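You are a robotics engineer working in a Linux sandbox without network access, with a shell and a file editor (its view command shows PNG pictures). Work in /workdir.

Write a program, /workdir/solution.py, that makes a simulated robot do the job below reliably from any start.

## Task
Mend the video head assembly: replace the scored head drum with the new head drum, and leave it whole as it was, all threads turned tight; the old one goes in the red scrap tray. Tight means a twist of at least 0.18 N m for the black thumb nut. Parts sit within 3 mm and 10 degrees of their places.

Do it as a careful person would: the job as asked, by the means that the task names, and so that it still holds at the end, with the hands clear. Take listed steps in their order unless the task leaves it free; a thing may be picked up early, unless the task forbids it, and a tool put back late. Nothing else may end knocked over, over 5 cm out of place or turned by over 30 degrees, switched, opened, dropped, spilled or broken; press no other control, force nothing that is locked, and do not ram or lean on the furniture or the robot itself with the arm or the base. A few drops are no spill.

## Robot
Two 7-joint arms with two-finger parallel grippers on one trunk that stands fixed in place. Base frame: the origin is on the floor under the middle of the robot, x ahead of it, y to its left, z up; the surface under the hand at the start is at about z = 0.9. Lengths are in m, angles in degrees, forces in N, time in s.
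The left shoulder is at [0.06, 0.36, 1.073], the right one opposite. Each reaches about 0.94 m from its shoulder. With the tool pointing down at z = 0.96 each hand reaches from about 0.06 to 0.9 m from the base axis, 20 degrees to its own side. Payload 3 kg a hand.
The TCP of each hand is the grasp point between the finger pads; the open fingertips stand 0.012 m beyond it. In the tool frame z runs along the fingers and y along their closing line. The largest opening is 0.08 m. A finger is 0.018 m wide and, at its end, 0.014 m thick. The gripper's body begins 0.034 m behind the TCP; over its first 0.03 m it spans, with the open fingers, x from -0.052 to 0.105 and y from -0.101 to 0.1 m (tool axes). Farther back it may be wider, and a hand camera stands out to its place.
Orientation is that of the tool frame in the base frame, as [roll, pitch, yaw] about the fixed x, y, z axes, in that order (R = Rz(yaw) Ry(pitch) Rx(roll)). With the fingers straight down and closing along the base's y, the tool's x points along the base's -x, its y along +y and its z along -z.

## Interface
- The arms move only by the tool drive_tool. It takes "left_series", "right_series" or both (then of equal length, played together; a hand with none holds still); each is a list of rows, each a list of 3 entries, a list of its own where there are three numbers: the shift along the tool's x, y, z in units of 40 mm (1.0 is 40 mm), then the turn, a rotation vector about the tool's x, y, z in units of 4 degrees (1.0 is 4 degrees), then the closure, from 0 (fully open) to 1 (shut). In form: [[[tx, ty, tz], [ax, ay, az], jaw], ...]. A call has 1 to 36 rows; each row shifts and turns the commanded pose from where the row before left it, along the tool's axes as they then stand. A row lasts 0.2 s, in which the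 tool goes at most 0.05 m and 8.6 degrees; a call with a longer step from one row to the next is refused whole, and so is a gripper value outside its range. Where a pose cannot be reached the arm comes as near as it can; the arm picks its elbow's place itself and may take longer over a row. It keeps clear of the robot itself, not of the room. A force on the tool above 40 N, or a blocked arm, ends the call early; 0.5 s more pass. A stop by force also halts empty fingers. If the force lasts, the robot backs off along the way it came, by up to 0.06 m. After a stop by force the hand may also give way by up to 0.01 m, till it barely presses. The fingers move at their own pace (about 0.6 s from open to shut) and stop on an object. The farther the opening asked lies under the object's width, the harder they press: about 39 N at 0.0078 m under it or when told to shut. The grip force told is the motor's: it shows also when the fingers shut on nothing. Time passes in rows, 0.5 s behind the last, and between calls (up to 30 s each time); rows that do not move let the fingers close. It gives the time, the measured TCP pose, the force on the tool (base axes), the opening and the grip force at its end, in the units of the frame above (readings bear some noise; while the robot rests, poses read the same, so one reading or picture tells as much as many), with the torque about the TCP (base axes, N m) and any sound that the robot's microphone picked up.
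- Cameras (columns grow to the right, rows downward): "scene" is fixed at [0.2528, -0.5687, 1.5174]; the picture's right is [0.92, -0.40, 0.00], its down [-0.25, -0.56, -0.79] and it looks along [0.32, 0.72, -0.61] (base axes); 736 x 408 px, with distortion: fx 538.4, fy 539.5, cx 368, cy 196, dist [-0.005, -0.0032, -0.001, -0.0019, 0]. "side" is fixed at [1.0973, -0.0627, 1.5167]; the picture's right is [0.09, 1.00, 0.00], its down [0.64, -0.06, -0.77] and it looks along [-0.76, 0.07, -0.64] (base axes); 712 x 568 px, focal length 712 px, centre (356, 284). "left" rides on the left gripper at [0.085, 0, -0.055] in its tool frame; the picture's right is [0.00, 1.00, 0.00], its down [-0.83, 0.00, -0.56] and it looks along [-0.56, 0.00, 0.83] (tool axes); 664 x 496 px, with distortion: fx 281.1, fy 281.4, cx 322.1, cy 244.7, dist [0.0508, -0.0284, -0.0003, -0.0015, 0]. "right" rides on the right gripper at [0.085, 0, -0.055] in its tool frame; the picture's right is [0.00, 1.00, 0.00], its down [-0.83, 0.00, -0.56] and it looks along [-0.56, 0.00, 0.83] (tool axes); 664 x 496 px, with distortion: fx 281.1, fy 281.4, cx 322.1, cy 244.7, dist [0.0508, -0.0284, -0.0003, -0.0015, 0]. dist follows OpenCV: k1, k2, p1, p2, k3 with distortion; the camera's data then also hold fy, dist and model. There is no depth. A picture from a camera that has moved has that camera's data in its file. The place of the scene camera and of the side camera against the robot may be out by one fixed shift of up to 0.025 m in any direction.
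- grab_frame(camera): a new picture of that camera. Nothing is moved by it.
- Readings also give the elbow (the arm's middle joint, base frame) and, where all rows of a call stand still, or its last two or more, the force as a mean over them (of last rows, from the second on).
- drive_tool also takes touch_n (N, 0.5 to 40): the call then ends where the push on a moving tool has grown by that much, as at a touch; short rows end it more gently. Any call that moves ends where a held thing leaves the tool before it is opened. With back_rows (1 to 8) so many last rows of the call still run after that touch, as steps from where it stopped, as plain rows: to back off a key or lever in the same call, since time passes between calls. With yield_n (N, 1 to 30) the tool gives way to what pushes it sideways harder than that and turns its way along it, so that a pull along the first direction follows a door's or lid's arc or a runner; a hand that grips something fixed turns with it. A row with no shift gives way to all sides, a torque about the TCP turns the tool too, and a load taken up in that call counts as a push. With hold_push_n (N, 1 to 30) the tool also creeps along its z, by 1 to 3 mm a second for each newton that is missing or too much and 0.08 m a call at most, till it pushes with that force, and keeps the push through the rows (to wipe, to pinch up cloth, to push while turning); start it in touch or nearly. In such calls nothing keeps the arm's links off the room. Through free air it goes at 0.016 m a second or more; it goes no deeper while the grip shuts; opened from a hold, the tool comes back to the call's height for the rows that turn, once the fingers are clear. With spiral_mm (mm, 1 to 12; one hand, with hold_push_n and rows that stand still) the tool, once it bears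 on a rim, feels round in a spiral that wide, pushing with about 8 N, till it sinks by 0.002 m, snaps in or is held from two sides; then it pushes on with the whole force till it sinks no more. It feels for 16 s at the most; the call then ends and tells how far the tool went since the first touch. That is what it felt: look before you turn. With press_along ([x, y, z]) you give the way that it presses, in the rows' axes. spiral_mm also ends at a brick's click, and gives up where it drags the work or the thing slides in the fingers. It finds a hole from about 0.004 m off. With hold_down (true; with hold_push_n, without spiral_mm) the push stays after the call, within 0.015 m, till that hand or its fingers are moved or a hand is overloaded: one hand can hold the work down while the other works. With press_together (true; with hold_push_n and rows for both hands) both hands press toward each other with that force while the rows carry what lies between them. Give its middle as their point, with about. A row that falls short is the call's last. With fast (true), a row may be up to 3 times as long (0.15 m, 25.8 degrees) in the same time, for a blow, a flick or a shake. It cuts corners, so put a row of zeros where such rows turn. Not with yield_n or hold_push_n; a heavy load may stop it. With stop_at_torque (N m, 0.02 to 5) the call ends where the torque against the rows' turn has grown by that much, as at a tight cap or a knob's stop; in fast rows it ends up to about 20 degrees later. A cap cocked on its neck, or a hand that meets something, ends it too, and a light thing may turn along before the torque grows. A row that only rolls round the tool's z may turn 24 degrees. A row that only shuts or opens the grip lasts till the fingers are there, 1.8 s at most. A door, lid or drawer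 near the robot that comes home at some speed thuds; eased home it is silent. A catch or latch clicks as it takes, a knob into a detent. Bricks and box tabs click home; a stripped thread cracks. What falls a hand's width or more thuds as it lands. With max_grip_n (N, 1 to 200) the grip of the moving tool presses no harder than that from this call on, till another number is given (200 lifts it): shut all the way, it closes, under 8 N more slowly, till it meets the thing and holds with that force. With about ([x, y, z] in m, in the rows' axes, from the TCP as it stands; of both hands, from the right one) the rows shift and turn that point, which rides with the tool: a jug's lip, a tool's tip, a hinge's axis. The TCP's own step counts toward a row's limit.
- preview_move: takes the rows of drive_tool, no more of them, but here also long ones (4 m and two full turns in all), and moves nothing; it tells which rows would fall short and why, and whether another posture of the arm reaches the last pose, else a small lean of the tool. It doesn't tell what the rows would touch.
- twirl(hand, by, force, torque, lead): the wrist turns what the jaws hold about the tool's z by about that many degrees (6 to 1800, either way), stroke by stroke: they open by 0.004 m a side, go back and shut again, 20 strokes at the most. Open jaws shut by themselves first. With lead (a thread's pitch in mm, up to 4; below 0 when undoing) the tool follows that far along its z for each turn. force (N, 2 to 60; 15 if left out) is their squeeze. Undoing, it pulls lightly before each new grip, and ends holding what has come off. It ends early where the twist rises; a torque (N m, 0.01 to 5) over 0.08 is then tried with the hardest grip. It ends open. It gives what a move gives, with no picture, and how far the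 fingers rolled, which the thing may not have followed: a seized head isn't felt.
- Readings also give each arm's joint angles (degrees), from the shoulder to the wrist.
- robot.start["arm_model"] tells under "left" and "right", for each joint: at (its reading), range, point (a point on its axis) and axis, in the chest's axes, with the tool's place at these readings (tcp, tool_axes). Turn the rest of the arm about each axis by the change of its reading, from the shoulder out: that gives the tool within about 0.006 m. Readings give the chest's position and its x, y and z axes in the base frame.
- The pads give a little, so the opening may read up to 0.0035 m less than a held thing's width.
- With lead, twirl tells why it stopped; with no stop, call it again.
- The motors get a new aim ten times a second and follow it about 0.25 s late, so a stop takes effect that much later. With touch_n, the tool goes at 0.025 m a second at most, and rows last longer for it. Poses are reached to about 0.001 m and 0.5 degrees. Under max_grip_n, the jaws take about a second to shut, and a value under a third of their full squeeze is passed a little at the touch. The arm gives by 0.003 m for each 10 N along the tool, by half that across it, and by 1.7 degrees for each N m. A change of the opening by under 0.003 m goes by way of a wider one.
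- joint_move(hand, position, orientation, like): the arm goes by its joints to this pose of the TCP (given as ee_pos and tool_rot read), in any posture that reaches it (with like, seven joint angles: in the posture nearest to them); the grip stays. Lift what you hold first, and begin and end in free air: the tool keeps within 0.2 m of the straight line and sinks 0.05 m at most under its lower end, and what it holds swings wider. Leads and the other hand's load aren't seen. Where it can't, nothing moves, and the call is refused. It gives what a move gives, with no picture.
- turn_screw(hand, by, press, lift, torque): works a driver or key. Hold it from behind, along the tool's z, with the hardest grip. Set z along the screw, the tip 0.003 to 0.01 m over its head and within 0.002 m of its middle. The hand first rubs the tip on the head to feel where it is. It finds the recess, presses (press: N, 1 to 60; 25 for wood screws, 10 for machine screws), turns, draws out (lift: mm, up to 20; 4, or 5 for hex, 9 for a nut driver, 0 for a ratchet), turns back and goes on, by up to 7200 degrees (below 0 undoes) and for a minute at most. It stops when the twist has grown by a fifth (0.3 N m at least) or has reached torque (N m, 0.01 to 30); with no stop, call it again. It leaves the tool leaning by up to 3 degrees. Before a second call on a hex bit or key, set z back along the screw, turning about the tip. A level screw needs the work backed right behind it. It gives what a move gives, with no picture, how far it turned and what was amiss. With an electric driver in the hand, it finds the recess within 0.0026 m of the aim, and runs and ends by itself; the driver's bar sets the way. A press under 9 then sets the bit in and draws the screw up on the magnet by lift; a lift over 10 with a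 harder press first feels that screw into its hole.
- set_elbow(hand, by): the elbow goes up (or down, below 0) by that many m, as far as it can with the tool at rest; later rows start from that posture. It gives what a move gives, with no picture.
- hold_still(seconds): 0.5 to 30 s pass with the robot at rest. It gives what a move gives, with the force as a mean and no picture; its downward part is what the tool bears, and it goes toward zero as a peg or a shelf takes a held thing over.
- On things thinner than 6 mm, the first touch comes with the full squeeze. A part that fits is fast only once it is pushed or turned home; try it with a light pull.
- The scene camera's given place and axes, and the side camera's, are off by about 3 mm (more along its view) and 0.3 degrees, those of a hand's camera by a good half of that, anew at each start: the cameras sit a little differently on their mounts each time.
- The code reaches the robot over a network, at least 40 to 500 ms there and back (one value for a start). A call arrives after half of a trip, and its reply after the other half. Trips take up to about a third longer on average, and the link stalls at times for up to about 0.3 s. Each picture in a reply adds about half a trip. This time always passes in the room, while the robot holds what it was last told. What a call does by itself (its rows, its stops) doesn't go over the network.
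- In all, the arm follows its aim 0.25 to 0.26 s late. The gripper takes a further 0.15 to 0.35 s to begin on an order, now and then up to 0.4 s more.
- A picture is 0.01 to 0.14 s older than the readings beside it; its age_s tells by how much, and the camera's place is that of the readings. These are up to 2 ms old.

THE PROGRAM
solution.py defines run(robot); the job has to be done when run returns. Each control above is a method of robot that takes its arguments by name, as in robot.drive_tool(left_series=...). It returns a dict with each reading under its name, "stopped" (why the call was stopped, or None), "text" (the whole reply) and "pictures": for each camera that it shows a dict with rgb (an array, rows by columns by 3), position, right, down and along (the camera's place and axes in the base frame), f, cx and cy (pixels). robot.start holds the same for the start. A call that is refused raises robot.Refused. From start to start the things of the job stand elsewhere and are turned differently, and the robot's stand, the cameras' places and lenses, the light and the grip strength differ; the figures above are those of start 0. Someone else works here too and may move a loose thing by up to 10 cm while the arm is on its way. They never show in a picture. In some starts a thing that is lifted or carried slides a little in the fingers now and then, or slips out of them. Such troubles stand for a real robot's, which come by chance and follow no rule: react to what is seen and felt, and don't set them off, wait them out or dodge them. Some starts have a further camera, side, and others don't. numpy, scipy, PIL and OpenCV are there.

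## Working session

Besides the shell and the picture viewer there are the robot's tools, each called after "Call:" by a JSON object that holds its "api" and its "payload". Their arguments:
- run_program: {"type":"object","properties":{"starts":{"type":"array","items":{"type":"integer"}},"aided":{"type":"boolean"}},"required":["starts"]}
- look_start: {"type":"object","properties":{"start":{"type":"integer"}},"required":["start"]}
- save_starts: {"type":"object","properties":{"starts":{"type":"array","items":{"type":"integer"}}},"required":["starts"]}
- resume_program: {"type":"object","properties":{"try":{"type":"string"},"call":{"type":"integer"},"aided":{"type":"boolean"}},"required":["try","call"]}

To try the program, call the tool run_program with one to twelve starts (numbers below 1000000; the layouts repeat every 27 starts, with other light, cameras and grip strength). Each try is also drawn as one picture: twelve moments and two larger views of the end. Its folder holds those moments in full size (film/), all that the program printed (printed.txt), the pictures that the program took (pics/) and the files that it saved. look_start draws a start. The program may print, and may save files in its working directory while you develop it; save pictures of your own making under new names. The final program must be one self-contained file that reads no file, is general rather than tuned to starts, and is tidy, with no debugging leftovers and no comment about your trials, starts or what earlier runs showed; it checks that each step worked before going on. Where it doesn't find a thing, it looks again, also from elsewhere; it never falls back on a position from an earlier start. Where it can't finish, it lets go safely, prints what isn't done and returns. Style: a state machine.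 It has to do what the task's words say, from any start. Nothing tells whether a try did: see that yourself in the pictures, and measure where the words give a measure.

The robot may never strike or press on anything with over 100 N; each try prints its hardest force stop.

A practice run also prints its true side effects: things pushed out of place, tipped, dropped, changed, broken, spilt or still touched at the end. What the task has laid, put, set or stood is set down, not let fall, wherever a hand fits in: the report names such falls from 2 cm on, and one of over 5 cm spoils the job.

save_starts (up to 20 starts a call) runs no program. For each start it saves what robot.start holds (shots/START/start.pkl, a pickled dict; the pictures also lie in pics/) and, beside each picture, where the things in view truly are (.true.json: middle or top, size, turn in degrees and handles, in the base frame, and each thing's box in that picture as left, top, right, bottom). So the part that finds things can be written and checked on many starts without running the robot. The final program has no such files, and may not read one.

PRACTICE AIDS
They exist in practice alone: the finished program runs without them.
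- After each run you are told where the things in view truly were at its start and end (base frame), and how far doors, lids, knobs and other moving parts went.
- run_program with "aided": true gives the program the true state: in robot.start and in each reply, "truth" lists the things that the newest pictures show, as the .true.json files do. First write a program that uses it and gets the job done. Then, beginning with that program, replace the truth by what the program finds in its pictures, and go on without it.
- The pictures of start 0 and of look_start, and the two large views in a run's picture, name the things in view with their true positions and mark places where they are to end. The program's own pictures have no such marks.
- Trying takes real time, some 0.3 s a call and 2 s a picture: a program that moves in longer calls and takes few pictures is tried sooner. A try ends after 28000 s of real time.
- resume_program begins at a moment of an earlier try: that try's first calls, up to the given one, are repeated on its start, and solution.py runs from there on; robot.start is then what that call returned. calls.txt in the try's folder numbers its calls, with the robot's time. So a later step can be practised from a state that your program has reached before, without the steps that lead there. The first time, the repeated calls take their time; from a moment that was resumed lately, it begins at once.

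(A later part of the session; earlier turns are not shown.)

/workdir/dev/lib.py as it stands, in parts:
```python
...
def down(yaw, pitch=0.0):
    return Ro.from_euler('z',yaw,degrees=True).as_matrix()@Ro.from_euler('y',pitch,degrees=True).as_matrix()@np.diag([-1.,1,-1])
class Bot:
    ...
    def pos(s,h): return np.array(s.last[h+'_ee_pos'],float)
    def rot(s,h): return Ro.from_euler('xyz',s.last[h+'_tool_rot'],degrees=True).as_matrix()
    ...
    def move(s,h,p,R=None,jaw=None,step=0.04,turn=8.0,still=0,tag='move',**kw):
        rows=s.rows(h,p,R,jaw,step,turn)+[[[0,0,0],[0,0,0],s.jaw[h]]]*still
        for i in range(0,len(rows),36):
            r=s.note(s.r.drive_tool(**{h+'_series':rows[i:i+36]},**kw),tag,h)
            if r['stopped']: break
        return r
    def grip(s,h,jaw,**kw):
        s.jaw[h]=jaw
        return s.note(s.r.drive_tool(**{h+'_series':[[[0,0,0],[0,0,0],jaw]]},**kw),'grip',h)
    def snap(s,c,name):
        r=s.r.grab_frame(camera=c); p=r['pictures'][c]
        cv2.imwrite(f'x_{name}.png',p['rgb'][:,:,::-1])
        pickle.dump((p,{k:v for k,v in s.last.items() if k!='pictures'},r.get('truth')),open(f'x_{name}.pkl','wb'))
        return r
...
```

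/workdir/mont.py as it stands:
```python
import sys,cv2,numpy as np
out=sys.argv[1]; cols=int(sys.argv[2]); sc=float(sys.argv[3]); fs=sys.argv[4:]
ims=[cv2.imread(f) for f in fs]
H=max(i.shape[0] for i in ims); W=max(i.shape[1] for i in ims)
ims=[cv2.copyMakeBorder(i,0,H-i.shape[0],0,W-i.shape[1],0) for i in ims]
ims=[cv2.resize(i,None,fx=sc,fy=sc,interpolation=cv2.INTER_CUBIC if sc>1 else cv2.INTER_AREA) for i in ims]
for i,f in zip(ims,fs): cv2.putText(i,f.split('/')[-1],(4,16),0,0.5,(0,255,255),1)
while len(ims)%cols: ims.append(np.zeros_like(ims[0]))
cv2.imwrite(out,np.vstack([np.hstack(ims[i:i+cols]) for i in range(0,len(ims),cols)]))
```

View /workdir/v/a.png

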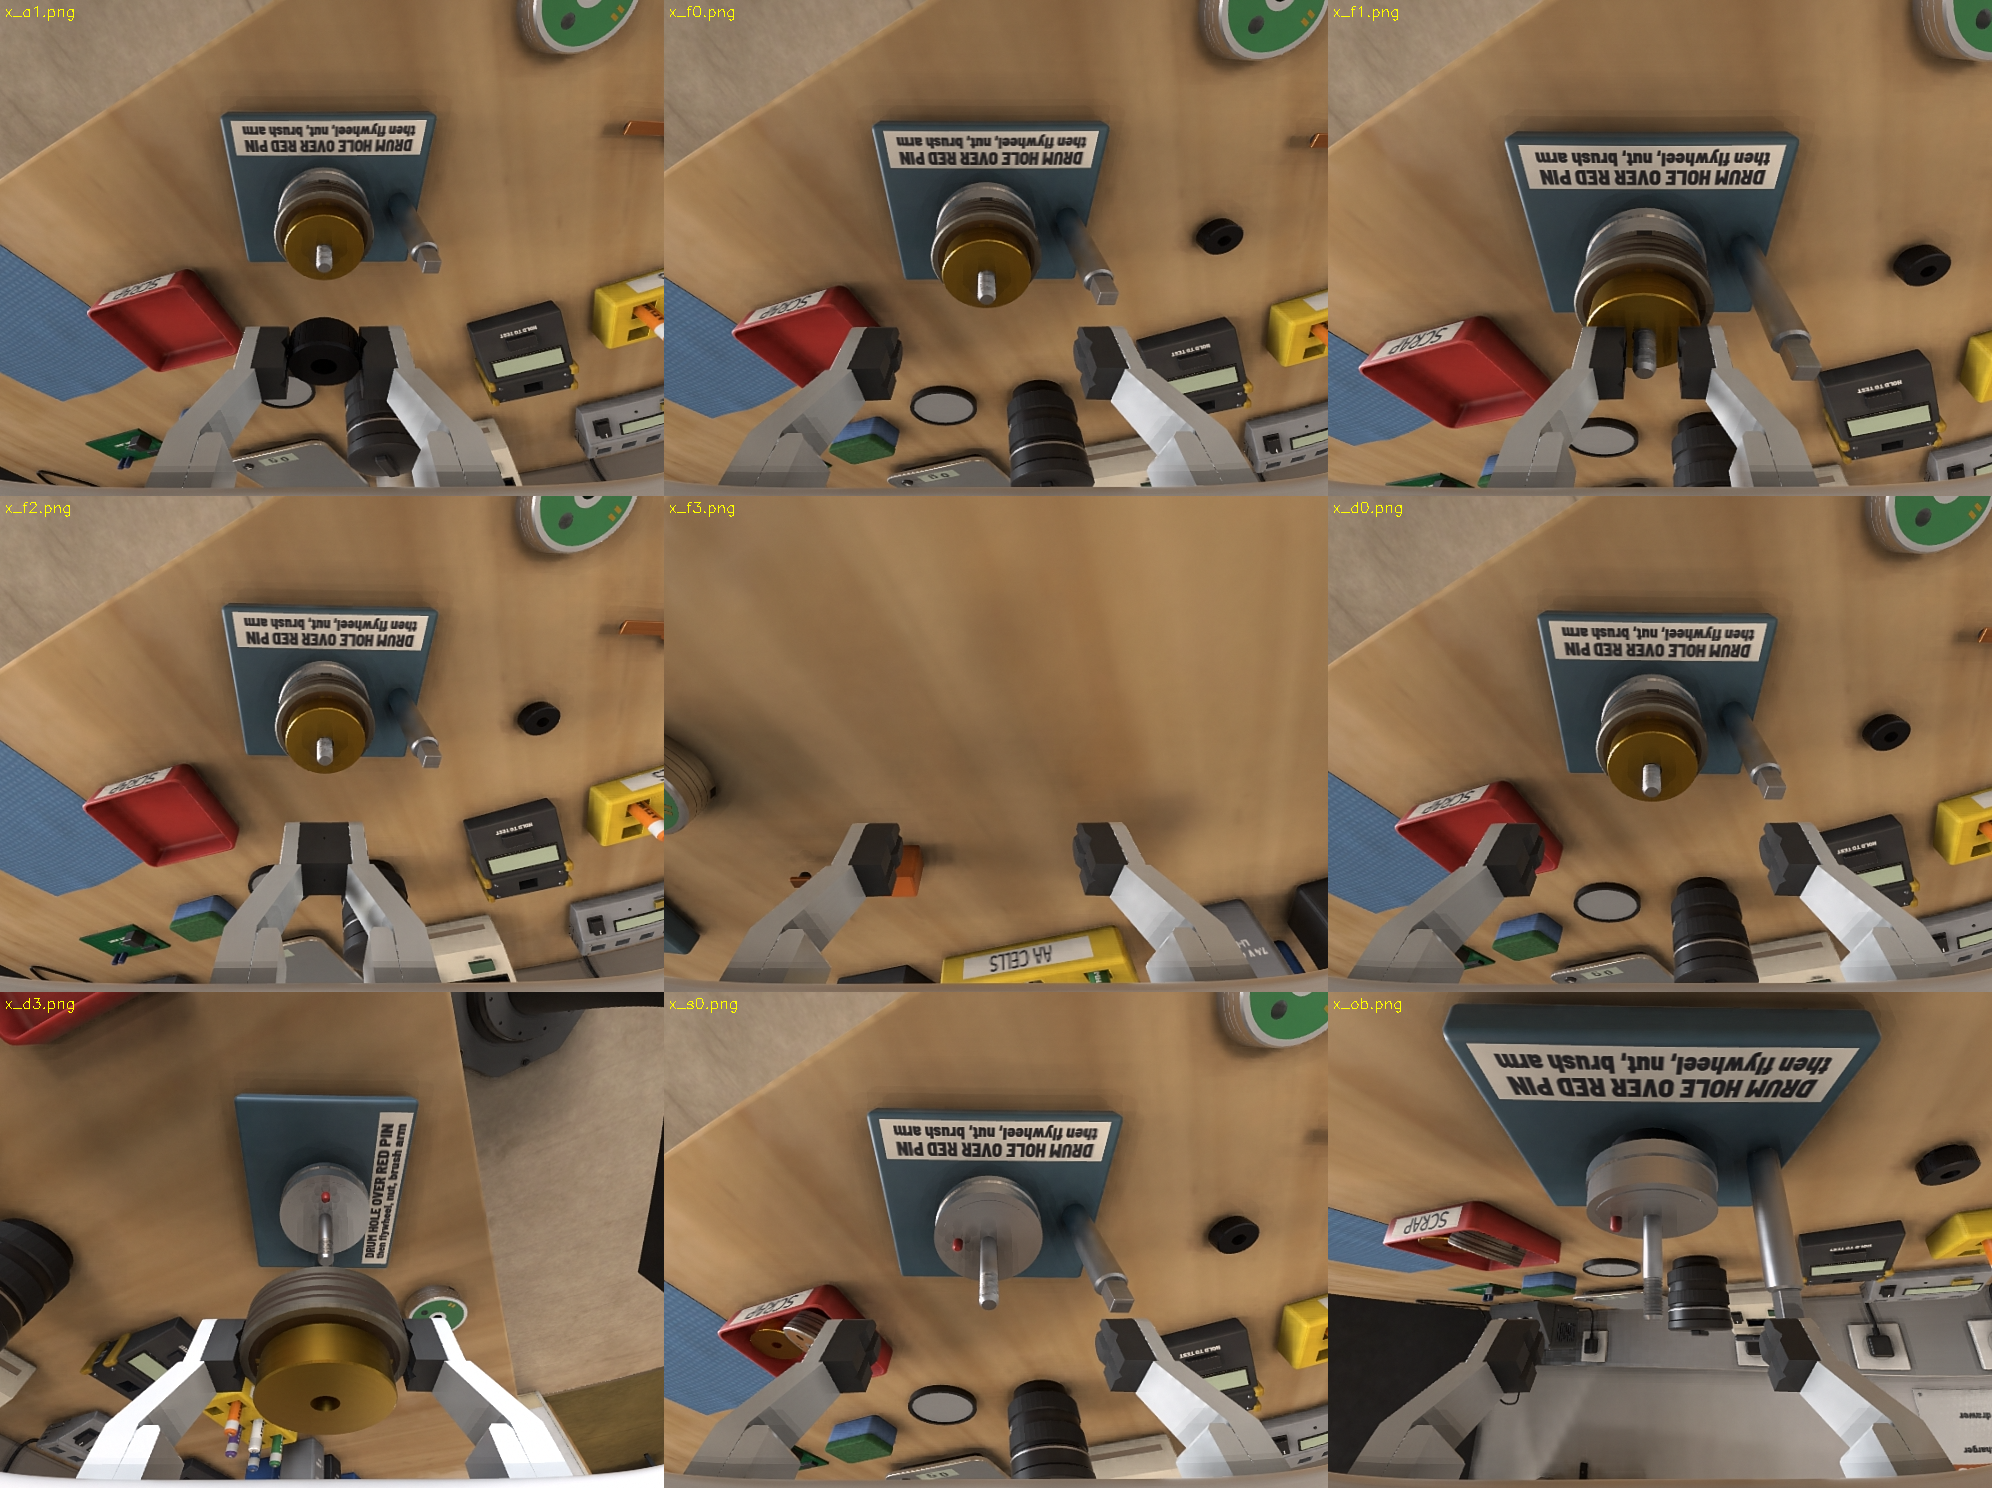

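```bash
cd /workdir; cat > dev/e4.py <<'E'
def run(robot):
    b=Bot(robot)
    b.move('right',[0.45,-0.4,1.25])
    h='left'
    cp,cR=b.pos(h),b.rot(h)
    def cmd(path,tag,still=0):
        nonlocal cp,cR
        rows=[]
        for p,R in path:
            rows.append([list(cR.T@(p-cp)/0.04),list(Ro.from_matrix(cR.T@R).as_rotvec(degrees=True)/4),0.0]); cp,cR=p,R
        rows+=[[[0,0,0],[0,0,0],0.0]]*still
        r=robot.drive_tool(left_series=[[list(map(float,a)),list(map(float,c)),j] for a,c,j in rows]); b.last=r
        print(f"{tag:14s} t={r['time_s']:.1f} err mm",np.round((b.pos(h)-cp)*1000,1),'deg',np.round(Ro.from_matrix(b.rot(h)@cR.T).as_rotvec(degrees=True),1),r['left_joint angles'])
    def line(p,R=None,step=0.03):
        R=cR if R is None else R
        w=Ro.from_matrix(cR.T@R).as_rotvec(degrees=True)
        n=max(1,int(np.ceil(np.linalg.norm(p-cp)/step)),int(np.ceil(np.linalg.norm(w)/8)))
        return [(cp+(p-cp)*k/n,cR@Ro.from_rotvec(w*k/n,degrees=True).as_matrix()) for k in range(1,n+1)]
    for P,yaw in [(np.array([0.62,0.05,1.04]),0),(np.array([0.74,0.05,1.04]),-90)]:
        cmd(line(P,down(yaw)),'to')
        cmd([],'still',3); cmd([],'still',10)
        for d in [(0.02,0,0),(0,0.02,0),(0,0,0.02)]:
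            d=np.array(d)
            cmd(line(P+d),'out'); cmd(line(P),'back'+str(d)); cmd([],'still',3)
            cmd(line(P-d),'out'); cmd(line(P,step=0.003),'slowback'); cmd([],'still',3)
        for k in range(5):
            p0=b.pos(h); cmd(line(cp+[0.0005,0,0]),'x+.5'); print('      moved',np.round((b.pos(h)-p0)*1000,1))
        for k in range(5):
            p0=b.pos(h); cmd(line(cp+[0,0.0005,0]),'y+.5'); print('      moved',np.round((b.pos(h)-p0)*1000,1))
        for k in range(6):
            p0=b.pos(h); cmd(line(cp+[0,0,-0.003],step=0.001),'z-3'); print('      moved',np.round((b.pos(h)-p0)*1000,1))
E
cat dev/lib.py dev/e4.py > solution.py
```

```text
(no output)
```

Call:
{"api": "run_program", "payload": {"starts": [0]}}

```text
start 0: the program ran to its end; ended at 93 s after 75 calls; force stops 0; side effects: none; picture: runs/008_start0/film.png
truly, at the start (base frame, m): video head stand middle [0.6, -0.017, 0.946], turned -115.0 degrees; new head drum middle [0.555, 0.146, 0.908], turned -53.0 degrees; brass flywheel disc middle [0.599, -0.02, 0.972], turned -115.0 degrees; black thumb nut middle [0.599, -0.02, 0.985], turned -115.0 degrees; orange brush arm middle [0.611, 0.006, 0.991], turned -115.0 degrees; scored head drum middle [0.599, -0.02, 0.958], turned -115.0 degrees; red scrap tray top [0.657, -0.21, 0.904], turned -96.0 degrees; red scrap tray middle [0.657, -0.21, 0.912], turned -96.0 degrees; rechargeable cell middle [0.813, 0.19, 0.93], turned -90.0 degrees; rechargeable cell middle [0.813, 0.24, 0.93], turned -90.0 degrees; rechargeable cell middle [0.813, 0.29, 0.93], turned -90.0 degrees; rechargeable cell middle [0.847, 0.24, 0.93], turned -90.0 degrees; cell tester test key middle [0.817, 0.09, 0.921],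 slid to -0.0 (shut 0.0, open 0.002); lens cloth middle [0.623, -0.372, 0.9]; cell block middle [0.83, 0.24, 0.912], turned -90.0 degrees; rechargeable cell middle [0.847, 0.29, 0.93], turned -90.0 degrees
truly, at the end (base frame, m): video head stand middle [0.6, -0.017, 0.946], turned -115.0 degrees; new head drum middle [0.555, 0.146, 0.908], turned -53.0 degrees; brass flywheel disc middle [0.599, -0.02, 0.972], turned -115.0 degrees; black thumb nut middle [0.599, -0.02, 0.985], turned -115.0 degrees; orange brush arm middle [0.611, 0.006, 0.991], turned -115.0 degrees; scored head drum middle [0.599, -0.02, 0.958], turned -115.0 degrees; red scrap tray top [0.657, -0.21, 0.904], turned -96.0 degrees; cell tester test key middle [0.817, 0.09, 0.921], slid to -0.0 (shut 0.0, open 0.002); cell tester middle [0.85, 0.09, 0.918], turned -90.0 degrees; lens cap middle [0.85, -0.07, 0.984], turned 0.0 degrees; rechargeable cell middle [0.813, 0.19, 0.93], turned -90.0 degrees; camera lens middle [0.85, -0.07, 0.937], turned 0.0 degrees; rechargeable cell middle [0.813, 0.24, 0.93], turned -90.0 degrees; rechargeable cell middle [0.847, 0.24, 0.93], turned -90.0 degrees; cell block middle [0.83, 0.24, 0.912], turned -90.0 degrees; rechargeable cell middle [0.813, 0.29, 0.93], turned -90.0 degrees
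truly, parts that move: cell tester test key slides from 0 (shut) to 2 (open) mm: -0 at the start, -0 to -0 on the way, -0 at the end
13.3, 77.1, -59.6]
out            t=72.9 err mm [1.6 2.4 0.8] deg [0.2 0.1 0.3] [12.0, 42.2, 19.4, 65.5, -13.5, 74.5, -59.4]
slowback       t=75.0 err mm [0.9 1.5 1.4] deg [0.1 0.1 0.2] [12.3, 41.7, 19.5, 63.3, -13.3, 77.1, -59.6]
still          t=76.2 err mm [0.9 1.6 1.2] deg [0.1 0.1 0.3] [12.3, 41.8, 19.5, 63.3, -13.3, 77.1, -59.6]
x+.5           t=77.1 err mm [0.3 1.6 1.2] deg [0.1 0.1 0.3] [12.3, 41.8, 19.5, 63.3, -13.3, 77.1, -59.6]
      moved [-0.1  0.   0. ]
x+.5           t=78.0 err mm [0.9 1.  1.1] deg [0.1 0.1 0.2] [12.4, 42.1, 19.5, 62.8, -13.3, 77.3, -59.6]
      moved [ 1.1 -0.6 -0.1]
x+.5           t=78.8 err mm [ 0.6 -0.2  0.3] deg [0.1 0.1 0.2] [12.6, 42.4, 19.4, 62.4, -13.4, 77.4, -59.5]
      moved [ 0.2 -1.2 -0.8]
x+.5           t=79.7 err mm [1.  1.  0.1] deg [0.1 0.1 0.3] [12.5, 42.3, 19.4, 62.5, -13.3, 77.4, -59.6]
      moved [ 0.9  1.2 -0.2]
x+.5           t=80.6 err mm [0.5 0.9 0.1] deg [0.1 0.1 0.3] [12.5, 42.3, 19.4, 62.5, -13.3, 77.4, -59.6]
      moved [ 0.  -0.1  0. ]
y+.5           t=81.4 err mm [0.8 1.3 1.3] deg [0.1 0.1 0.3] [12.4, 42.3, 19.4, 62.3, -13.3, 77.5, -59.7]
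      moved [0.3 0.9 1.2]
y+.5           t=82.3 err mm [0.7 0.7 1.2] deg [0.1 0.1 0.3] [12.4, 42.3, 19.4, 62.3, -13.3, 77.5, -59.7]
      moved [-0.1 -0.1 -0.1]
y+.5           t=83.2 err mm [0.9 1.1 0.2] deg [0.1 0.1 0.3] [12.3, 42.3, 19.4, 62.5, -13.3, 77.4, -59.8]
      moved [ 0.2  0.9 -1. ]
y+.5           t=84.0 err mm [0.8 0.5 0.2] deg [0.1 0.1 0.3] [12.3, 42.3, 19.4, 62.5, -13.3, 77.4, -59.8]
      moved [-0.1 -0.1  0. ]
y+.5           t=84.9 err mm [0.1 0.5 0.2] deg [0.1 0.1 0.3] [12.2, 42.0, 19.4, 63.0, -13.3, 77.1, -59.8]
      moved [-0.7  0.5  0. ]
z-3            t=86.2 err mm [ 0.6  0.2 -0.3] deg [0.1 0.1 0.3] [12.3, 42.3, 19.4, 63.0, -13.3, 76.8, -59.7]
      moved [ 0.5 -0.3 -3.5]
z-3            t=87.5 err mm [1.1 1.4 0.9] deg [0.1 0.1 0.3] [12.2, 42.3, 19.4, 63.3, -13.3, 76.6, -59.8]
      moved [ 0.5  1.2 -1.8]
z-3            t=88.7 err mm [0.8 0.8 0.7] deg [0.1 0.1 0.2] [12.2, 42.3, 19.4, 63.7, -13.4, 76.1, -59.7]
      moved [-0.3 -0.6 -3.2]
z-3            t=90.0 err mm [0.9 0.7 0.7] deg [0.1 0.1 0.3] [12.1, 42.4, 19.3, 64.0, -13.4, 75.7, -59.7]
      moved [ 0.1 -0.1 -3. ]
z-3            t=91.3 err mm [0.8 0.8 1.4] deg [0.1 0.1 0.3] [12.1, 42.5, 19.3, 64.3, -13.4, 75.4, -59.7]
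      moved [-0.1  0.1 -2.3]
z-3            t=92.5 err mm [0.3 1.3 1.2] deg [0.1 0.1 0.3] [12.0, 42.3, 19.3, 65.0, -13.4, 74.9, -59.6]
      moved [-0.5  0.5 -3.2]
```

```bash
cd /workdir; cut -c1-130 runs/008_start0/printed.txt
```

```text
[move] t=1.9 p=[0.4465, -0.3995, 1.2503] r=[179.8, 0.1, -179.9] F=[-0.2, 0.1, 0.6] T=[-0.05, 0.03, -0.02] w=0.0803 g=0.1 stop=None
to             t=4.2 err mm [-0.9  1.   2.7] deg [0.1 0.  0. ] [20.0, 17.3, 10.0, 100.0, -3.4, 63.0, 31.1]
still          t=5.5 err mm [-0.9  1.1  2.4] deg [-0. -0.  0.] [19.9, 17.3, 10.0, 100.1, -3.3, 62.9, 31.0]
still          t=8.1 err mm [-0.8  1.1  2.4] deg [-0. -0.  0.] [19.9, 17.3, 10.0, 100.1, -3.3, 62.9, 31.0]
out            t=9.0 err mm [-1.7  0.7  1.9] deg [-0.   0.1  0. ] [19.7, 20.4, 9.7, 95.5, -3.7, 64.4, 30.4]
back[0.02 0.   0.  ] t=10.0 err mm [-2.1  2.5  1.3] deg [-0.  -0.1  0. ] [19.9, 17.0, 10.0, 100.6, -3.3, 62.6, 31.0]
still          t=11.3 err mm [-2.1  2.2  1.1] deg [-0. -0.  0.] [19.9, 17.1, 10.0, 100.6, -3.3, 62.7, 31.0]
out            t=12.3 err mm [0.6 1.3 1.4] deg [-0. -0.  0.] [20.1, 14.5, 10.4, 104.2, -2.9, 61.5, 31.6]
slowback       t=14.4 err mm [0.7 0.4 0.6] deg [-0. -0.  0.] [19.9, 17.7, 10.0, 99.8, -3.4, 62.9, 31.1]
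still          t=15.7 err mm [0.5 0.3 0.6] deg [-0. -0.  0.] [20.0, 17.6, 10.0, 99.8, -3.4, 62.8, 31.1]
out            t=16.5 err mm [ 0.4  0.  -0.8] deg [-0.1 -0.   0. ] [18.6, 16.0, 9.5, 102.3, -2.9, 61.9, 29.2]
back[0.   0.02 0.  ] t=17.4 err mm [ 1.4  1.  -1.3] deg [0.1 0.  0. ] [19.9, 17.8, 10.0, 99.8, -3.5, 62.7, 31.1]
still          t=18.6 err mm [ 1.3  1.1 -1.4] deg [-0. -0.  0.] [19.9, 17.8, 10.0, 99.9, -3.4, 62.6, 31.0]
out            t=19.7 err mm [ 0.2 -0.5 -1.2] deg [-0. -0.  0.] [21.3, 19.6, 10.5, 97.3, -3.9, 63.5, 33.0]
slowback       t=21.7 err mm [0.4 1.1 1.1] deg [-0. -0.  0.] [19.9, 17.5, 10.0, 100.0, -3.4, 62.8, 31.0]
still          t=23.0 err mm [0.2 1.2 1.2] deg [-0. -0.  0.] [19.9, 17.5, 10.0, 100.0, -3.4, 62.9, 31.0]
out            t=23.9 err mm [1.8 0.9 0.5] deg [-0. -0.  0.] [19.9, 16.9, 10.1, 97.9, -3.2, 65.6, 30.9]
back[0.   0.   0.02] t=24.7 err mm [ 1.3 -0.6  1.7] deg [-0. -0.  0.] [20.0, 17.8, 10.1, 99.4, -3.4, 63.0, 31.1]
still          t=26.0 err mm [ 1.4 -0.3  1.5] deg [-0. -0.  0.] [20.0, 17.8, 10.1, 99.5, -3.4, 63.1, 31.1]
out            t=26.9 err mm [ 0.  -1.2  1.5] deg [-0. -0.  0.] [20.1, 18.7, 10.0, 101.2, -3.7, 60.4, 31.4]
slowback       t=28.9 err mm [0.8 0.8 0.4] deg [-0. -0.  0.] [19.9, 17.6, 10.0, 99.9, -3.4, 62.7, 31.1]
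still          t=30.2 err mm [0.6 0.8 0.1] deg [-0. -0.  0.] [19.9, 17.6, 10.0, 99.9, -3.4, 62.8, 31.1]
x+.5           t=31.1 err mm [0.1 0.8 0.2] deg [-0. -0.  0.] [19.9, 17.6, 10.0, 99.9, -3.4, 62.8, 31.1]
      moved [0.  0.  0.1]
x+.5           t=31.9 err mm [ 0.4  0.3 -0.1] deg [-0. -0.  0.] [19.9, 17.8, 10.0, 99.7, -3.4, 62.8, 31.1]
      moved [ 0.8 -0.5 -0.3]
x+.5           t=32.8 err mm [-0.1  0.4  0.1] deg [-0. -0.  0.] [19.9, 17.8, 10.0, 99.7, -3.4, 62.8, 31.1]
      moved [0.  0.1 0.2]
x+.5           t=33.7 err mm [ 0.4 -0.1  0.1] deg [-0. -0.  0.] [20.0, 18.0, 10.0, 99.4, -3.5, 62.9, 31.1]
      moved [ 1.  -0.5  0. ]
x+.5           t=34.5 err mm [-0.1 -0.1  0.2] deg [-0. -0.  0.] [19.9, 18.0, 10.0, 99.4, -3.5, 62.9, 31.1]
      moved [0.  0.  0.1]
y+.5           t=35.4 err mm [0.5 0.8 0.1] deg [-0. -0.  0.] [19.9, 17.9, 10.0, 99.4, -3.4, 62.9, 30.9]
      moved [ 0.6  1.4 -0.1]
y+.5           t=36.3 err mm [-0.1  1.7  0.4] deg [-0. -0.  0.] [19.8, 17.7, 10.0, 99.7, -3.4, 62.8, 30.8]
      moved [-0.6  1.4  0.3]
y+.5           t=37.2 err mm [-0.1  1.1  0.4] deg [-0. -0.  0.] [19.8, 17.7, 10.0, 99.7, -3.4, 62.8, 30.8]
      moved [ 0.  -0.1  0. ]
y+.5           t=38.0 err mm [-0.2  0.5  1.3] deg [-0. -0.  0.] [19.8, 17.7, 10.0, 99.6, -3.4, 63.0, 30.8]
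      moved [-0.1 -0.1  0.9]
y+.5           t=38.9 err mm [-0.2 -0.   1.1] deg [-0. -0.  0.] [19.8, 17.7, 10.0, 99.7, -3.4, 63.0, 30.8]
      moved [ 0.   0.  -0.2]
z-3            t=40.2 err mm [-0.2  0.4  0.5] deg [-0. -0.  0.] [19.8, 17.9, 9.9, 100.0, -3.4, 62.5, 30.8]
      moved [ 0.   0.4 -3.6]
z-3            t=41.5 err mm [-0.3  0.5 -0.4] deg [-0. -0.  0.] [19.8, 18.0, 9.9, 100.3, -3.5, 62.0, 30.8]
      moved [-0.1  0.1 -3.9]
z-3            t=42.7 err mm [-0.7 -0.7  0.4] deg [-0. -0.  0.] [19.8, 18.2, 9.9, 100.4, -3.5, 61.7, 31.0]
      moved [-0.4 -1.2 -2.2]
z-3            t=44.0 err mm [0.9 0.4 0.1] deg [-0. -0.  0.] [19.8, 18.5, 9.9, 100.5, -3.5, 61.3, 30.9]
      moved [ 1.6  1.1 -3.3]
z-3            t=45.3 err mm [ 0.7  0.5 -0.7] deg [-0. -0.  0.] [19.8, 18.7, 9.9, 100.8, -3.6, 60.9, 30.9]
      moved [-0.2  0.1 -3.8]
z-3            t=46.5 err mm [ 0.1 -0.5  0.4] deg [-0. -0.  0.] [19.9, 18.8, 9.9, 100.9, -3.6, 60.7, 31.0]
      moved [-0.6 -1.  -1.9]
to             t=49.6 err mm [1.  1.6 0.1] deg [0.1 0.2 0. ] [12.0, 41.9, 19.9, 63.3, -13.5, 77.1, -59.8]
still          t=50.9 err mm [0.9 1.5 0.1] deg [0.1 0.1 0.3] [12.1, 41.8, 19.8, 63.5, -13.5, 77.0, -59.5]
still          t=53.5 err mm [0.9 1.5 0.1] deg [0.1 0.1 0.3] [12.1, 41.8, 19.8, 63.5, -13.5, 77.0, -59.5]
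out            t=54.5 err mm [1.3 1.7 0.8] deg [0.1 0.1 0.2] [13.8, 47.9, 19.0, 52.7, -14.2, 81.5, -60.8]
back[0.02 0.   0.  ] t=55.6 err mm [1.5 1.8 0.1] deg [0.1 0.1 0.3] [12.1, 41.9, 19.8, 63.2, -13.5, 77.0, -59.5]
still          t=56.8 err mm [ 1.6  1.7 -0.2] deg [0.1 0.1 0.2] [12.1, 42.0, 19.8, 63.2, -13.5, 77.1, -59.6]
out            t=57.7 err mm [ 0.3  1.6 -0.5] deg [0.2 0.1 0.3] [11.0, 36.9, 20.4, 71.9, -12.8, 73.6, -58.4]
slowback       t=59.8 err mm [ 0.1 -0.2  0.7] deg [0.1 0.1 0.2] [12.3, 41.9, 19.8, 63.2, -13.4, 77.1, -59.4]
still          t=61.0 err mm [ 0.2 -0.1  0.9] deg [0.1 0.1 0.3] [12.3, 41.8, 19.8, 63.3, -13.5, 77.1, -59.4]
out            t=62.0 err mm [-0.2 -0.8 -0.1] deg [0.1 0.1 0.3] [10.3, 39.6, 19.8, 67.3, -13.0, 75.3, -60.6]
back[0.   0.02 0.  ] t=63.0 err mm [ 0.  -0.8  0. ] deg [0.1 0.1 0.3] [12.3, 41.8, 19.7, 63.4, -13.4, 77.0, -59.3]
still          t=64.3 err mm [ 0.  -0.6  0. ] deg [0.1 0.1 0.3] [12.3, 41.8, 19.7, 63.5, -13.4, 77.0, -59.3]
out            t=65.3 err mm [-0.4 -0.6 -0.6] deg [0.2 0.1 0.3] [14.5, 44.4, 19.6, 59.0, -13.9, 78.8, -58.1]
slowback       t=67.4 err mm [0.1 0.8 0.9] deg [0.1 0.1 0.2] [12.2, 41.7, 19.7, 63.5, -13.3, 77.0, -59.5]
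still          t=68.7 err mm [0.2 0.8 0.9] deg [0.1 0.1 0.3] [12.2, 41.7, 19.7, 63.5, -13.4, 77.0, -59.5]
out            t=69.7 err mm [0.1 2.  2.3] deg [0.1 0.1 0.2] [12.6, 41.5, 19.7, 60.6, -13.2, 80.0, -59.8]
back[0.   0.   0.02] t=70.6 err mm [1.5 1.6 1.2] deg [0.1 0.  0.3] [12.3, 41.9, 19.5, 63.1, -13.3, 77.1, -59.6]
still          t=71.9 err mm [1.3 1.5 0.8] deg [0.1 0.1 0.3] [12.3, 41.9, 19.6, 63.1, -13.3, 77.1, -59.6]
out            t=72.9 err mm [1.6 2.4 0.8] deg [0.2 0.1 0.3] [12.0, 42.2, 19.4, 65.5, -13.5, 74.5, -59.4]
slowback       t=75.0 err mm [0.9 1.5 1.4] deg [0.1 0.1 0.2] [12.3, 41.7, 19.5, 63.3, -13.3, 77.1, -59.6]
still          t=76.2 err mm [0.9 1.6 1.2] deg [0.1 0.1 0.3] [12.3, 41.8, 19.5, 63.3, -13.3, 77.1, -59.6]
x+.5           t=77.1 err mm [0.3 1.6 1.2] deg [0.1 0.1 0.3] [12.3, 41.8, 19.5, 63.3, -13.3, 77.1, -59.6]
      moved [-0.1  0.   0. ]
x+.5           t=78.0 err mm [0.9 1.  1.1] deg [0.1 0.1 0.2] [12.4, 42.1, 19.5, 62.8, -13.3, 77.3, -59.6]
      moved [ 1.1 -0.6 -0.1]
x+.5           t=78.8 err mm [ 0.6 -0.2  0.3] deg [0.1 0.1 0.2] [12.6, 42.4, 19.4, 62.4, -13.4, 77.4, -59.5]
      moved [ 0.2 -1.2 -0.8]
x+.5           t=79.7 err mm [1.  1.  0.1] deg [0.1 0.1 0.3] [12.5, 42.3, 19.4, 62.5, -13.3, 77.4, -59.6]
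      moved [ 0.9  1.2 -0.2]
x+.5           t=80.6 err mm [0.5 0.9 0.1] deg [0.1 0.1 0.3] [12.5, 42.3, 19.4, 62.5, -13.3, 77.4, -59.6]
      moved [ 0.  -0.1  0. ]
y+.5           t=81.4 err mm [0.8 1.3 1.3] deg [0.1 0.1 0.3] [12.4, 42.3, 19.4, 62.3, -13.3, 77.5, -59.7]
      moved [0.3 0.9 1.2]
y+.5           t=82.3 err mm [0.7 0.7 1.2] deg [0.1 0.1 0.3] [12.4, 42.3, 19.4, 62.3, -13.3, 77.5, -59.7]
      moved [-0.1 -0.1 -0.1]
y+.5           t=83.2 err mm [0.9 1.1 0.2] deg [0.1 0.1 0.3] [12.3, 42.3, 19.4, 62.5, -13.3, 77.4, -59.8]
      moved [ 0.2  0.9 -1. ]
y+.5           t=84.0 err mm [0.8 0.5 0.2] deg [0.1 0.1 0.3] [12.3, 42.3, 19.4, 62.5, -13.3, 77.4, -59.8]
      moved [-0.1 -0.1  0. ]
y+.5           t=84.9 err mm [0.1 0.5 0.2] deg [0.1 0.1 0.3] [12.2, 42.0, 19.4, 63.0, -13.3, 77.1, -59.8]
      moved [-0.7  0.5  0. ]
z-3            t=86.2 err mm [ 0.6  0.2 -0.3] deg [0.1 0.1 0.3] [12.3, 42.3, 19.4, 63.0, -13.3, 76.8, -59.7]
      moved [ 0.5 -0.3 -3.5]
z-3            t=87.5 err mm [1.1 1.4 0.9] deg [0.1 0.1 0.3] [12.2, 42.3, 19.4, 63.3, -13.3, 76.6, -59.8]
      moved [ 0.5  1.2 -1.8]
z-3            t=88.7 err mm [0.8 0.8 0.7] deg [0.1 0.1 0.2] [12.2, 42.3, 19.4, 63.7, -13.4, 76.1, -59.7]
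      moved [-0.3 -0.6 -3.2]
z-3            t=90.0 err mm [0.9 0.7 0.7] deg [0.1 0.1 0.3] [12.1, 42.4, 19.3, 64.0, -13.4, 75.7, -59.7]
      moved [ 0.1 -0.1 -3. ]
z-3            t=91.3 err mm [0.8 0.8 1.4] deg [0.1 0.1 0.3] [12.1, 42.5, 19.3, 64.3, -13.4, 75.4, -59.7]
      moved [-0.1  0.1 -2.3]
z-3            t=92.5 err mm [0.3 1.3 1.2] deg [0.1 0.1 0.3] [12.0, 42.3, 19.3, 65.0, -13.4, 74.9, -59.6]
      moved [-0.5  0.5 -3.2]
```

```bash
cd /workdir; cat >> dev/lib.py <<'E'
def show(r):
    print('   TRUE',[ (t['name'].split()[1],t['centre'],t['yaw'],t['tilt']) for t in r['truth'] if 'tilt' in t and t['name'].split()[1] in('head','flywheel','thumb','brush')])
E
cat > dev/e3.py <<'E'
def run(robot):
    b=Bot(robot)
    def go(h,p,R=None,jaw=None,**kw):
        b.move(h,p,R,jaw,**kw)
        b.move(h,p,R,tag='fix')
    nut=np.array([0.5993,-0.0197,0.985]); sy=-115
    h='left'; b.jaw[h]=1.0
    b.move(h,b.pos(h)+[0,0,0.02],step=0.003)
    R=down(sy)
    def put(P,jaw,tag):
        b.move(h,[P[0],P[1],1.03],R)
        go(h,P+[0,0,0.008],R)
        b.move(h,P+[0,0,-0.006],step=0.003,touch_n=3)
        b.grip(h,jaw)
        b.move(h,P+[0,0,0.045],R)
        r=b.snap(h,tag); show(r)
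        b.move(h,[P[0],P[1],1.04],R)
    put(np.array([0.72,0.11,0.915]),0.45,'a2')
    b.move(h,nut+[0,0,0.04],R,0.25)
    b.snap(h,'f0')
    go(h,[nut[0],nut[1],0.981],R)
    b.grip(h,1.0,max_grip_n=25)
    b.snap(h,'f1')
    b.move(h,b.pos(h)+[0,0,0.034],step=0.003)
    r=b.snap(h,'f2'); show(r)
    put(np.array([0.60,0.29,0.915]),0.2,'f3')
    b.move(h,nut+[0,0,0.04],R,0.0)
    b.snap(h,'d0')
    go(h,[nut[0],nut[1],0.966],R)
    b.grip(h,1.0,max_grip_n=25)
    b.snap(h,'d2')
    b.move(h,b.pos(h)+[0,0,0.05],step=0.003)
    r=b.snap(h,'d3'); show(r)
    put(np.array([0.70,0.35,0.916]),0.1,'d4')
    D=np.array([0.555,0.146,0.916])
    R=down(-53)
    b.move(h,D+[0,0,0.11],R,0.0)
    b.snap(h,'n0')
    b.move(h,D+[0,0,0.04],R,0.0)
    b.snap(h,'n1')
    go(h,D,R)
    b.grip(h,1.0,max_grip_n=25)
    b.snap(h,'n2')
    b.move(h,D+[0,0,0.11],R)
    r=b.snap(h,'n3'); show(r)
    R=down(sy)
    b.move(h,[nut[0],nut[1],1.026],R)
    go(h,[nut[0],nut[1],1.012],R)
    r=b.snap(h,'n4'); show(r)
E
cat dev/lib.py dev/e3.py > solution.py
```

```text
(no output)
```

Call:
{"api": "resume_program", "payload": {"try": "006_start0", "call": 53, "aided": true}}

```text
start 0: the program ran to its end; ended at 359 s after 58 calls; force stops 0; side effects: none; picture: runs/009_start0/film.png
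truly, at the start (base frame, m): video head stand middle [0.6, -0.017, 0.946], turned -115.0 degrees; new head drum middle [0.555, 0.146, 0.908], turned -53.0 degrees; brass flywheel disc middle [0.599, -0.02, 0.972], turned -115.0 degrees; black thumb nut middle [0.599, -0.02, 0.985], turned -115.0 degrees; orange brush arm middle [0.611, 0.006, 0.991], turned -115.0 degrees; scored head drum middle [0.599, -0.02, 0.958], turned -115.0 degrees; red scrap tray top [0.657, -0.21, 0.904], turned -96.0 degrees; red scrap tray middle [0.657, -0.21, 0.912], turned -96.0 degrees; rechargeable cell middle [0.813, 0.19, 0.93], turned -90.0 degrees; rechargeable cell middle [0.813, 0.24, 0.93], turned -90.0 degrees; rechargeable cell middle [0.813, 0.29, 0.93], turned -90.0 degrees; rechargeable cell middle [0.847, 0.24, 0.93], turned -90.0 degrees; cell tester test key middle [0.817, 0.09, 0.921], slid to -0.0 (shut 0.0, open 0.002); lens cloth middle [0.623, -0.372, 0.9]; cell block middle [0.83, 0.24, 0.912], turned -90.0 degrees; rechargeable cell middle [0.847, 0.29, 0.93], turned -90.0 degrees
truly, at the end (base frame, m): video head stand middle [0.601, -0.017, 0.946], turned -115.0 degrees; new head drum middle [0.555, 0.146, 0.908], turned -53.0 degrees; brass flywheel disc middle [0.599, -0.02, 0.972], turned -115.0 degrees; black thumb nut middle [0.688, 0.074, 0.907], turned -145.0 degrees; orange brush arm middle [0.65, 0.196, 0.91], turned -115.0 degrees; scored head drum middle [0.599, -0.02, 0.958], turned -115.0 degrees; red scrap tray top [0.657, -0.21, 0.904], turned -96.0 degrees; rechargeable cell middle [0.813, 0.29, 0.93], turned -90.0 degrees; camera battery middle [0.82, 0.38, 0.936], turned -90.0 degrees; rechargeable cell middle [0.813, 0.24, 0.93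], turned -90.0 degrees; media drawer middle [0.679, 0.23, 0.775], slid to 0.0 (shut 0.0, open 0.36); rechargeable cell middle [0.847, 0.29, 0.93], turned -90.0 degrees; cell block middle [0.83, 0.24, 0.912], turned -90.0 degrees; rechargeable cell middle [0.813, 0.19, 0.93], turned -90.0 degrees; rechargeable cell middle [0.847, 0.24, 0.93], turned -90.0 degrees; camera battery middle [0.91, 0.415, 0.936], turned -90.0 degrees
truly, parts that move: cell tester test key slides from 0 (shut) to 2 (open) mm: -0 at the start, -0 to -0 on the way, -0 at the end; media drawer slides from 0 (shut) to 360 (open) mm: 0 at the start, 0 to 0 on the way, 0 at the end; battery charger power switch turns from -7 (shut) to 7 (open) degrees: -7 at the start, -7 to -7 on the way, -7 at the end; cell charger refresh key slides from 0 (shut) to 2 (open) mm: -0 at the start, -0 to -0 on the way, -0 at the end
; short by 0.01 m and 8.0 degrees)
[move] t=349.6 p=[0.6653, 0.3279, 0.9297] r=[178.8, -0.7, -21.6] F=[0.9, 0.7, -0.5] T=[0.0, 0.0, -0.06] w=0.0801 g=0.1 stop=None pics=[]
      left hand out of reach, approached as far as the arm can: row 1 (row 1: joint 7 at its end (1 is at the shoulder); short by 0.012 m and 8.0 degrees)
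[fix] t=350.5 p=[0.6653, 0.3279, 0.9297] r=[178.8, -0.7, -21.6] F=[0.5, 0.4, 0.5] T=[0.05, 0.01, -0.02] w=0.0801 g=0.1 stop=None pics=[]
      left hand out of reach, approached as far as the arm can: row 1 (row 1: joint 7 at its end (1 is at the shoulder); short by 0.011 m and 8.0 degrees)
[grip] t=354.2 p=[0.6653, 0.3279, 0.9297] r=[178.8, -0.7, -21.6] F=[0.0, 0.2, 0.9] T=[-0.01, 0.02, -0.01] w=0.0002 g=0.1 stop=None pics=[]
[move] t=355.3 p=[0.6653, 0.3279, 0.9297] r=[178.8, -0.7, -21.6] F=[-0.3, 0.8, -0.9] T=[-0.02, -0.02, 0.04] w=0.0002 g=0.0 stop=None pics=[]
      left hand out of reach, approached as far as the arm can: row 1 (row 1: joint 7 at its end (1 is at the shoulder); short by 0.013 m and 8.0 degrees)
   TRUE [('head', [0.601, -0.017, 0.946], -115.0, 0), ('head', [0.555, 0.146, 0.908], -53.0, 0), ('flywheel', [0.599, -0.02, 0.972], -115.0, 0), ('thumb', [0.688, 0.074, 0.907], -145.0, 0), ('brush', [0.65, 0.196, 0.91], -115.0, 0), ('head', [0.599, -0.02, 0.958], -115.0, 0)]
[move] t=356.6 p=[0.6638, 0.3276, 0.9294] r=[178.9, -0.7, -21.6] F=[0.5, -0.4, -0.4] T=[-0.02, 0.0, 0.01] w=0.0002 g=0.1 stop=None pics=[]
      left hand out of reach, approached as far as the arm can: row 1 (row 1: joint 2, 7 at its end (1 is at the shoulder); short by 0.033 m and 8.0 degrees)
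[move] t=357.4 p=[0.6638, 0.3274, 0.9297] r=[178.8, -0.7, -21.6] F=[-0.4, -0.9, -0.2] T=[0.02, 0.01, -0.02] w=0.0002 g=0.1 stop=None pics=[]
      left hand out of reach, approached as far as the arm can: row 1 (row 1: joint 2, 7 at its end (1 is at the shoulder); short by 0.031 m and 8.0 degrees)
[fix] t=358.3 p=[0.6638, 0.3274, 0.9297] r=[178.8, -0.7, -21.6] F=[0.1, -0.3, 0.2] T=[-0.01, 0.02, 0.01] w=0.0002 g=0.0 stop=None pics=[]
      left hand out of reach, approached as far as the arm can: row 1 (row 1: joint 2, 7 at its end (1 is at the shoulder); short by 0.032 m and 8.0 degrees)
   TRUE [('head', [0.601, -0.017, 0.946], -115.0, 0), ('head', [0.555, 0.146, 0.908], -53.0, 0), ('flywheel', [0.599, -0.02, 0.972], -115.0, 0), ('thumb', [0.688, 0.074, 0.907], -145.0, 0), ('brush', [0.65, 0.196, 0.91], -115.0, 0), ('head', [0.599, -0.02, 0.958], -115.0, 0)]
```

```bash
cd /workdir; d=runs/009_start0; grep -E "grip|TRUE|stop=s" $d/printed.txt | cut -c1-260; tail -3 $d/calls.txt; python3 mont.py v/a.png 3 1 $d/x_a2.png $d/x_f{2,3}.png $d/x_d{0,3,4}.png $d/x_n{1,3,4}.png
```

```text
[move] t=281.9 p=[0.6879, 0.0753, 0.9563] r=[178.8, -1.1, -55.5] F=[0.5, 0.8, 0.4] T=[-0.01, 0.07, 0.01] w=0.0247 g=18.3 stop=stopped in row 36 (left hand): the force on the tool changed by as much as was asked; the commanded pose now lies on the row's line, a
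[grip] t=283.0 p=[0.6878, 0.0752, 0.9567] r=[179.1, -0.9, -55.6] F=[-1.4, -0.1, 1.3] T=[-0.06, 0.08, -0.03] w=0.0436 g=0.1 stop=None pics=[]
   TRUE [('head', [0.601, -0.017, 0.946], -115.0, 0), ('head', [0.555, 0.146, 0.908], -53.0, 0), ('flywheel', [0.599, -0.02, 0.972], -115.0, 0), ('thumb', [0.688, 0.074, 0.907], -145.0, 0), ('brush', [0.65, 0.196, 0.91], -115.0, 0), ('head', [0.599, -0.02, 0.9
[grip] t=291.3 p=[0.6884, 0.0769, 0.9566] r=[179.0, -0.9, -50.5] F=[0.3, -0.9, 0.2] T=[0.0, 0.01, -0.05] w=0.0002 g=12.0 stop=None pics=[]
   TRUE [('head', [0.601, -0.017, 0.946], -115.0, 0), ('head', [0.555, 0.146, 0.908], -53.0, 0), ('flywheel', [0.599, -0.02, 0.972], -115.0, 0), ('thumb', [0.688, 0.074, 0.907], -145.0, 0), ('brush', [0.65, 0.196, 0.91], -115.0, 0), ('head', [0.599, -0.02, 0.9
[move] t=316.3 p=[0.5967, 0.2874, 0.9127] r=[179.0, -0.8, -50.5] F=[-0.2, -0.9, -0.1] T=[0.01, -0.01, 0.03] w=0.0002 g=11.5 stop=stopped in row 10 (left hand): the force on the tool changed by as much as was asked; the commanded pose now lies on the row's line
[grip] t=317.8 p=[0.5964, 0.2865, 0.913] r=[179.2, -0.8, -50.6] F=[-2.1, -2.4, 3.4] T=[0.07, -0.06, -0.05] w=0.0631 g=0.1 stop=None pics=[]
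   TRUE [('head', [0.601, -0.017, 0.946], -115.0, 0), ('head', [0.555, 0.146, 0.908], -53.0, 0), ('flywheel', [0.599, -0.02, 0.972], -115.0, 0), ('thumb', [0.688, 0.074, 0.907], -145.0, 0), ('brush', [0.65, 0.196, 0.91], -115.0, 0), ('head', [0.599, -0.02, 0.9
[grip] t=327.8 p=[0.5985, 0.2898, 0.9258] r=[178.8, -0.8, -21.6] F=[0.8, -0.7, 0.2] T=[-0.02, 0.02, 0.03] w=0.0001 g=1.6 stop=None pics=[]
   TRUE [('head', [0.601, -0.017, 0.946], -115.0, 0), ('head', [0.555, 0.146, 0.908], -53.0, 0), ('flywheel', [0.599, -0.02, 0.972], -115.0, 0), ('thumb', [0.688, 0.074, 0.907], -145.0, 0), ('brush', [0.65, 0.196, 0.91], -115.0, 0), ('head', [0.599, -0.02, 0.9
[grip] t=343.9 p=[0.6653, 0.3279, 0.9297] r=[178.8, -0.7, -21.6] F=[-0.7, -0.7, -0.1] T=[0.0, 0.03, -0.01] w=0.072 g=0.1 stop=None pics=[]
   TRUE [('head', [0.601, -0.017, 0.946], -115.0, 0), ('head', [0.555, 0.146, 0.908], -53.0, 0), ('flywheel', [0.599, -0.02, 0.972], -115.0, 0), ('thumb', [0.688, 0.074, 0.907], -145.0, 0), ('brush', [0.65, 0.196, 0.91], -115.0, 0), ('head', [0.599, -0.02, 0.9
[grip] t=354.2 p=[0.6653, 0.3279, 0.9297] r=[178.8, -0.7, -21.6] F=[0.0, 0.2, 0.9] T=[-0.01, 0.02, -0.01] w=0.0002 g=0.1 stop=None pics=[]
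   TRUE [('head', [0.601, -0.017, 0.946], -115.0, 0), ('head', [0.555, 0.146, 0.908], -53.0, 0), ('flywheel', [0.599, -0.02, 0.972], -115.0, 0), ('thumb', [0.688, 0.074, 0.907], -145.0, 0), ('brush', [0.65, 0.196, 0.91], -115.0, 0), ('head', [0.599, -0.02, 0.9
   TRUE [('head', [0.601, -0.017, 0.946], -115.0, 0), ('head', [0.555, 0.146, 0.908], -53.0, 0), ('flywheel', [0.599, -0.02, 0.972], -115.0, 0), ('thumb', [0.688, 0.074, 0.907], -145.0, 0), ('brush', [0.65, 0.196, 0.91], -115.0, 0), ('head', [0.599, -0.02, 0.9
109 357.4 s drive_tool
110 358.3 s drive_tool
111 358.5 s grab_frame
```

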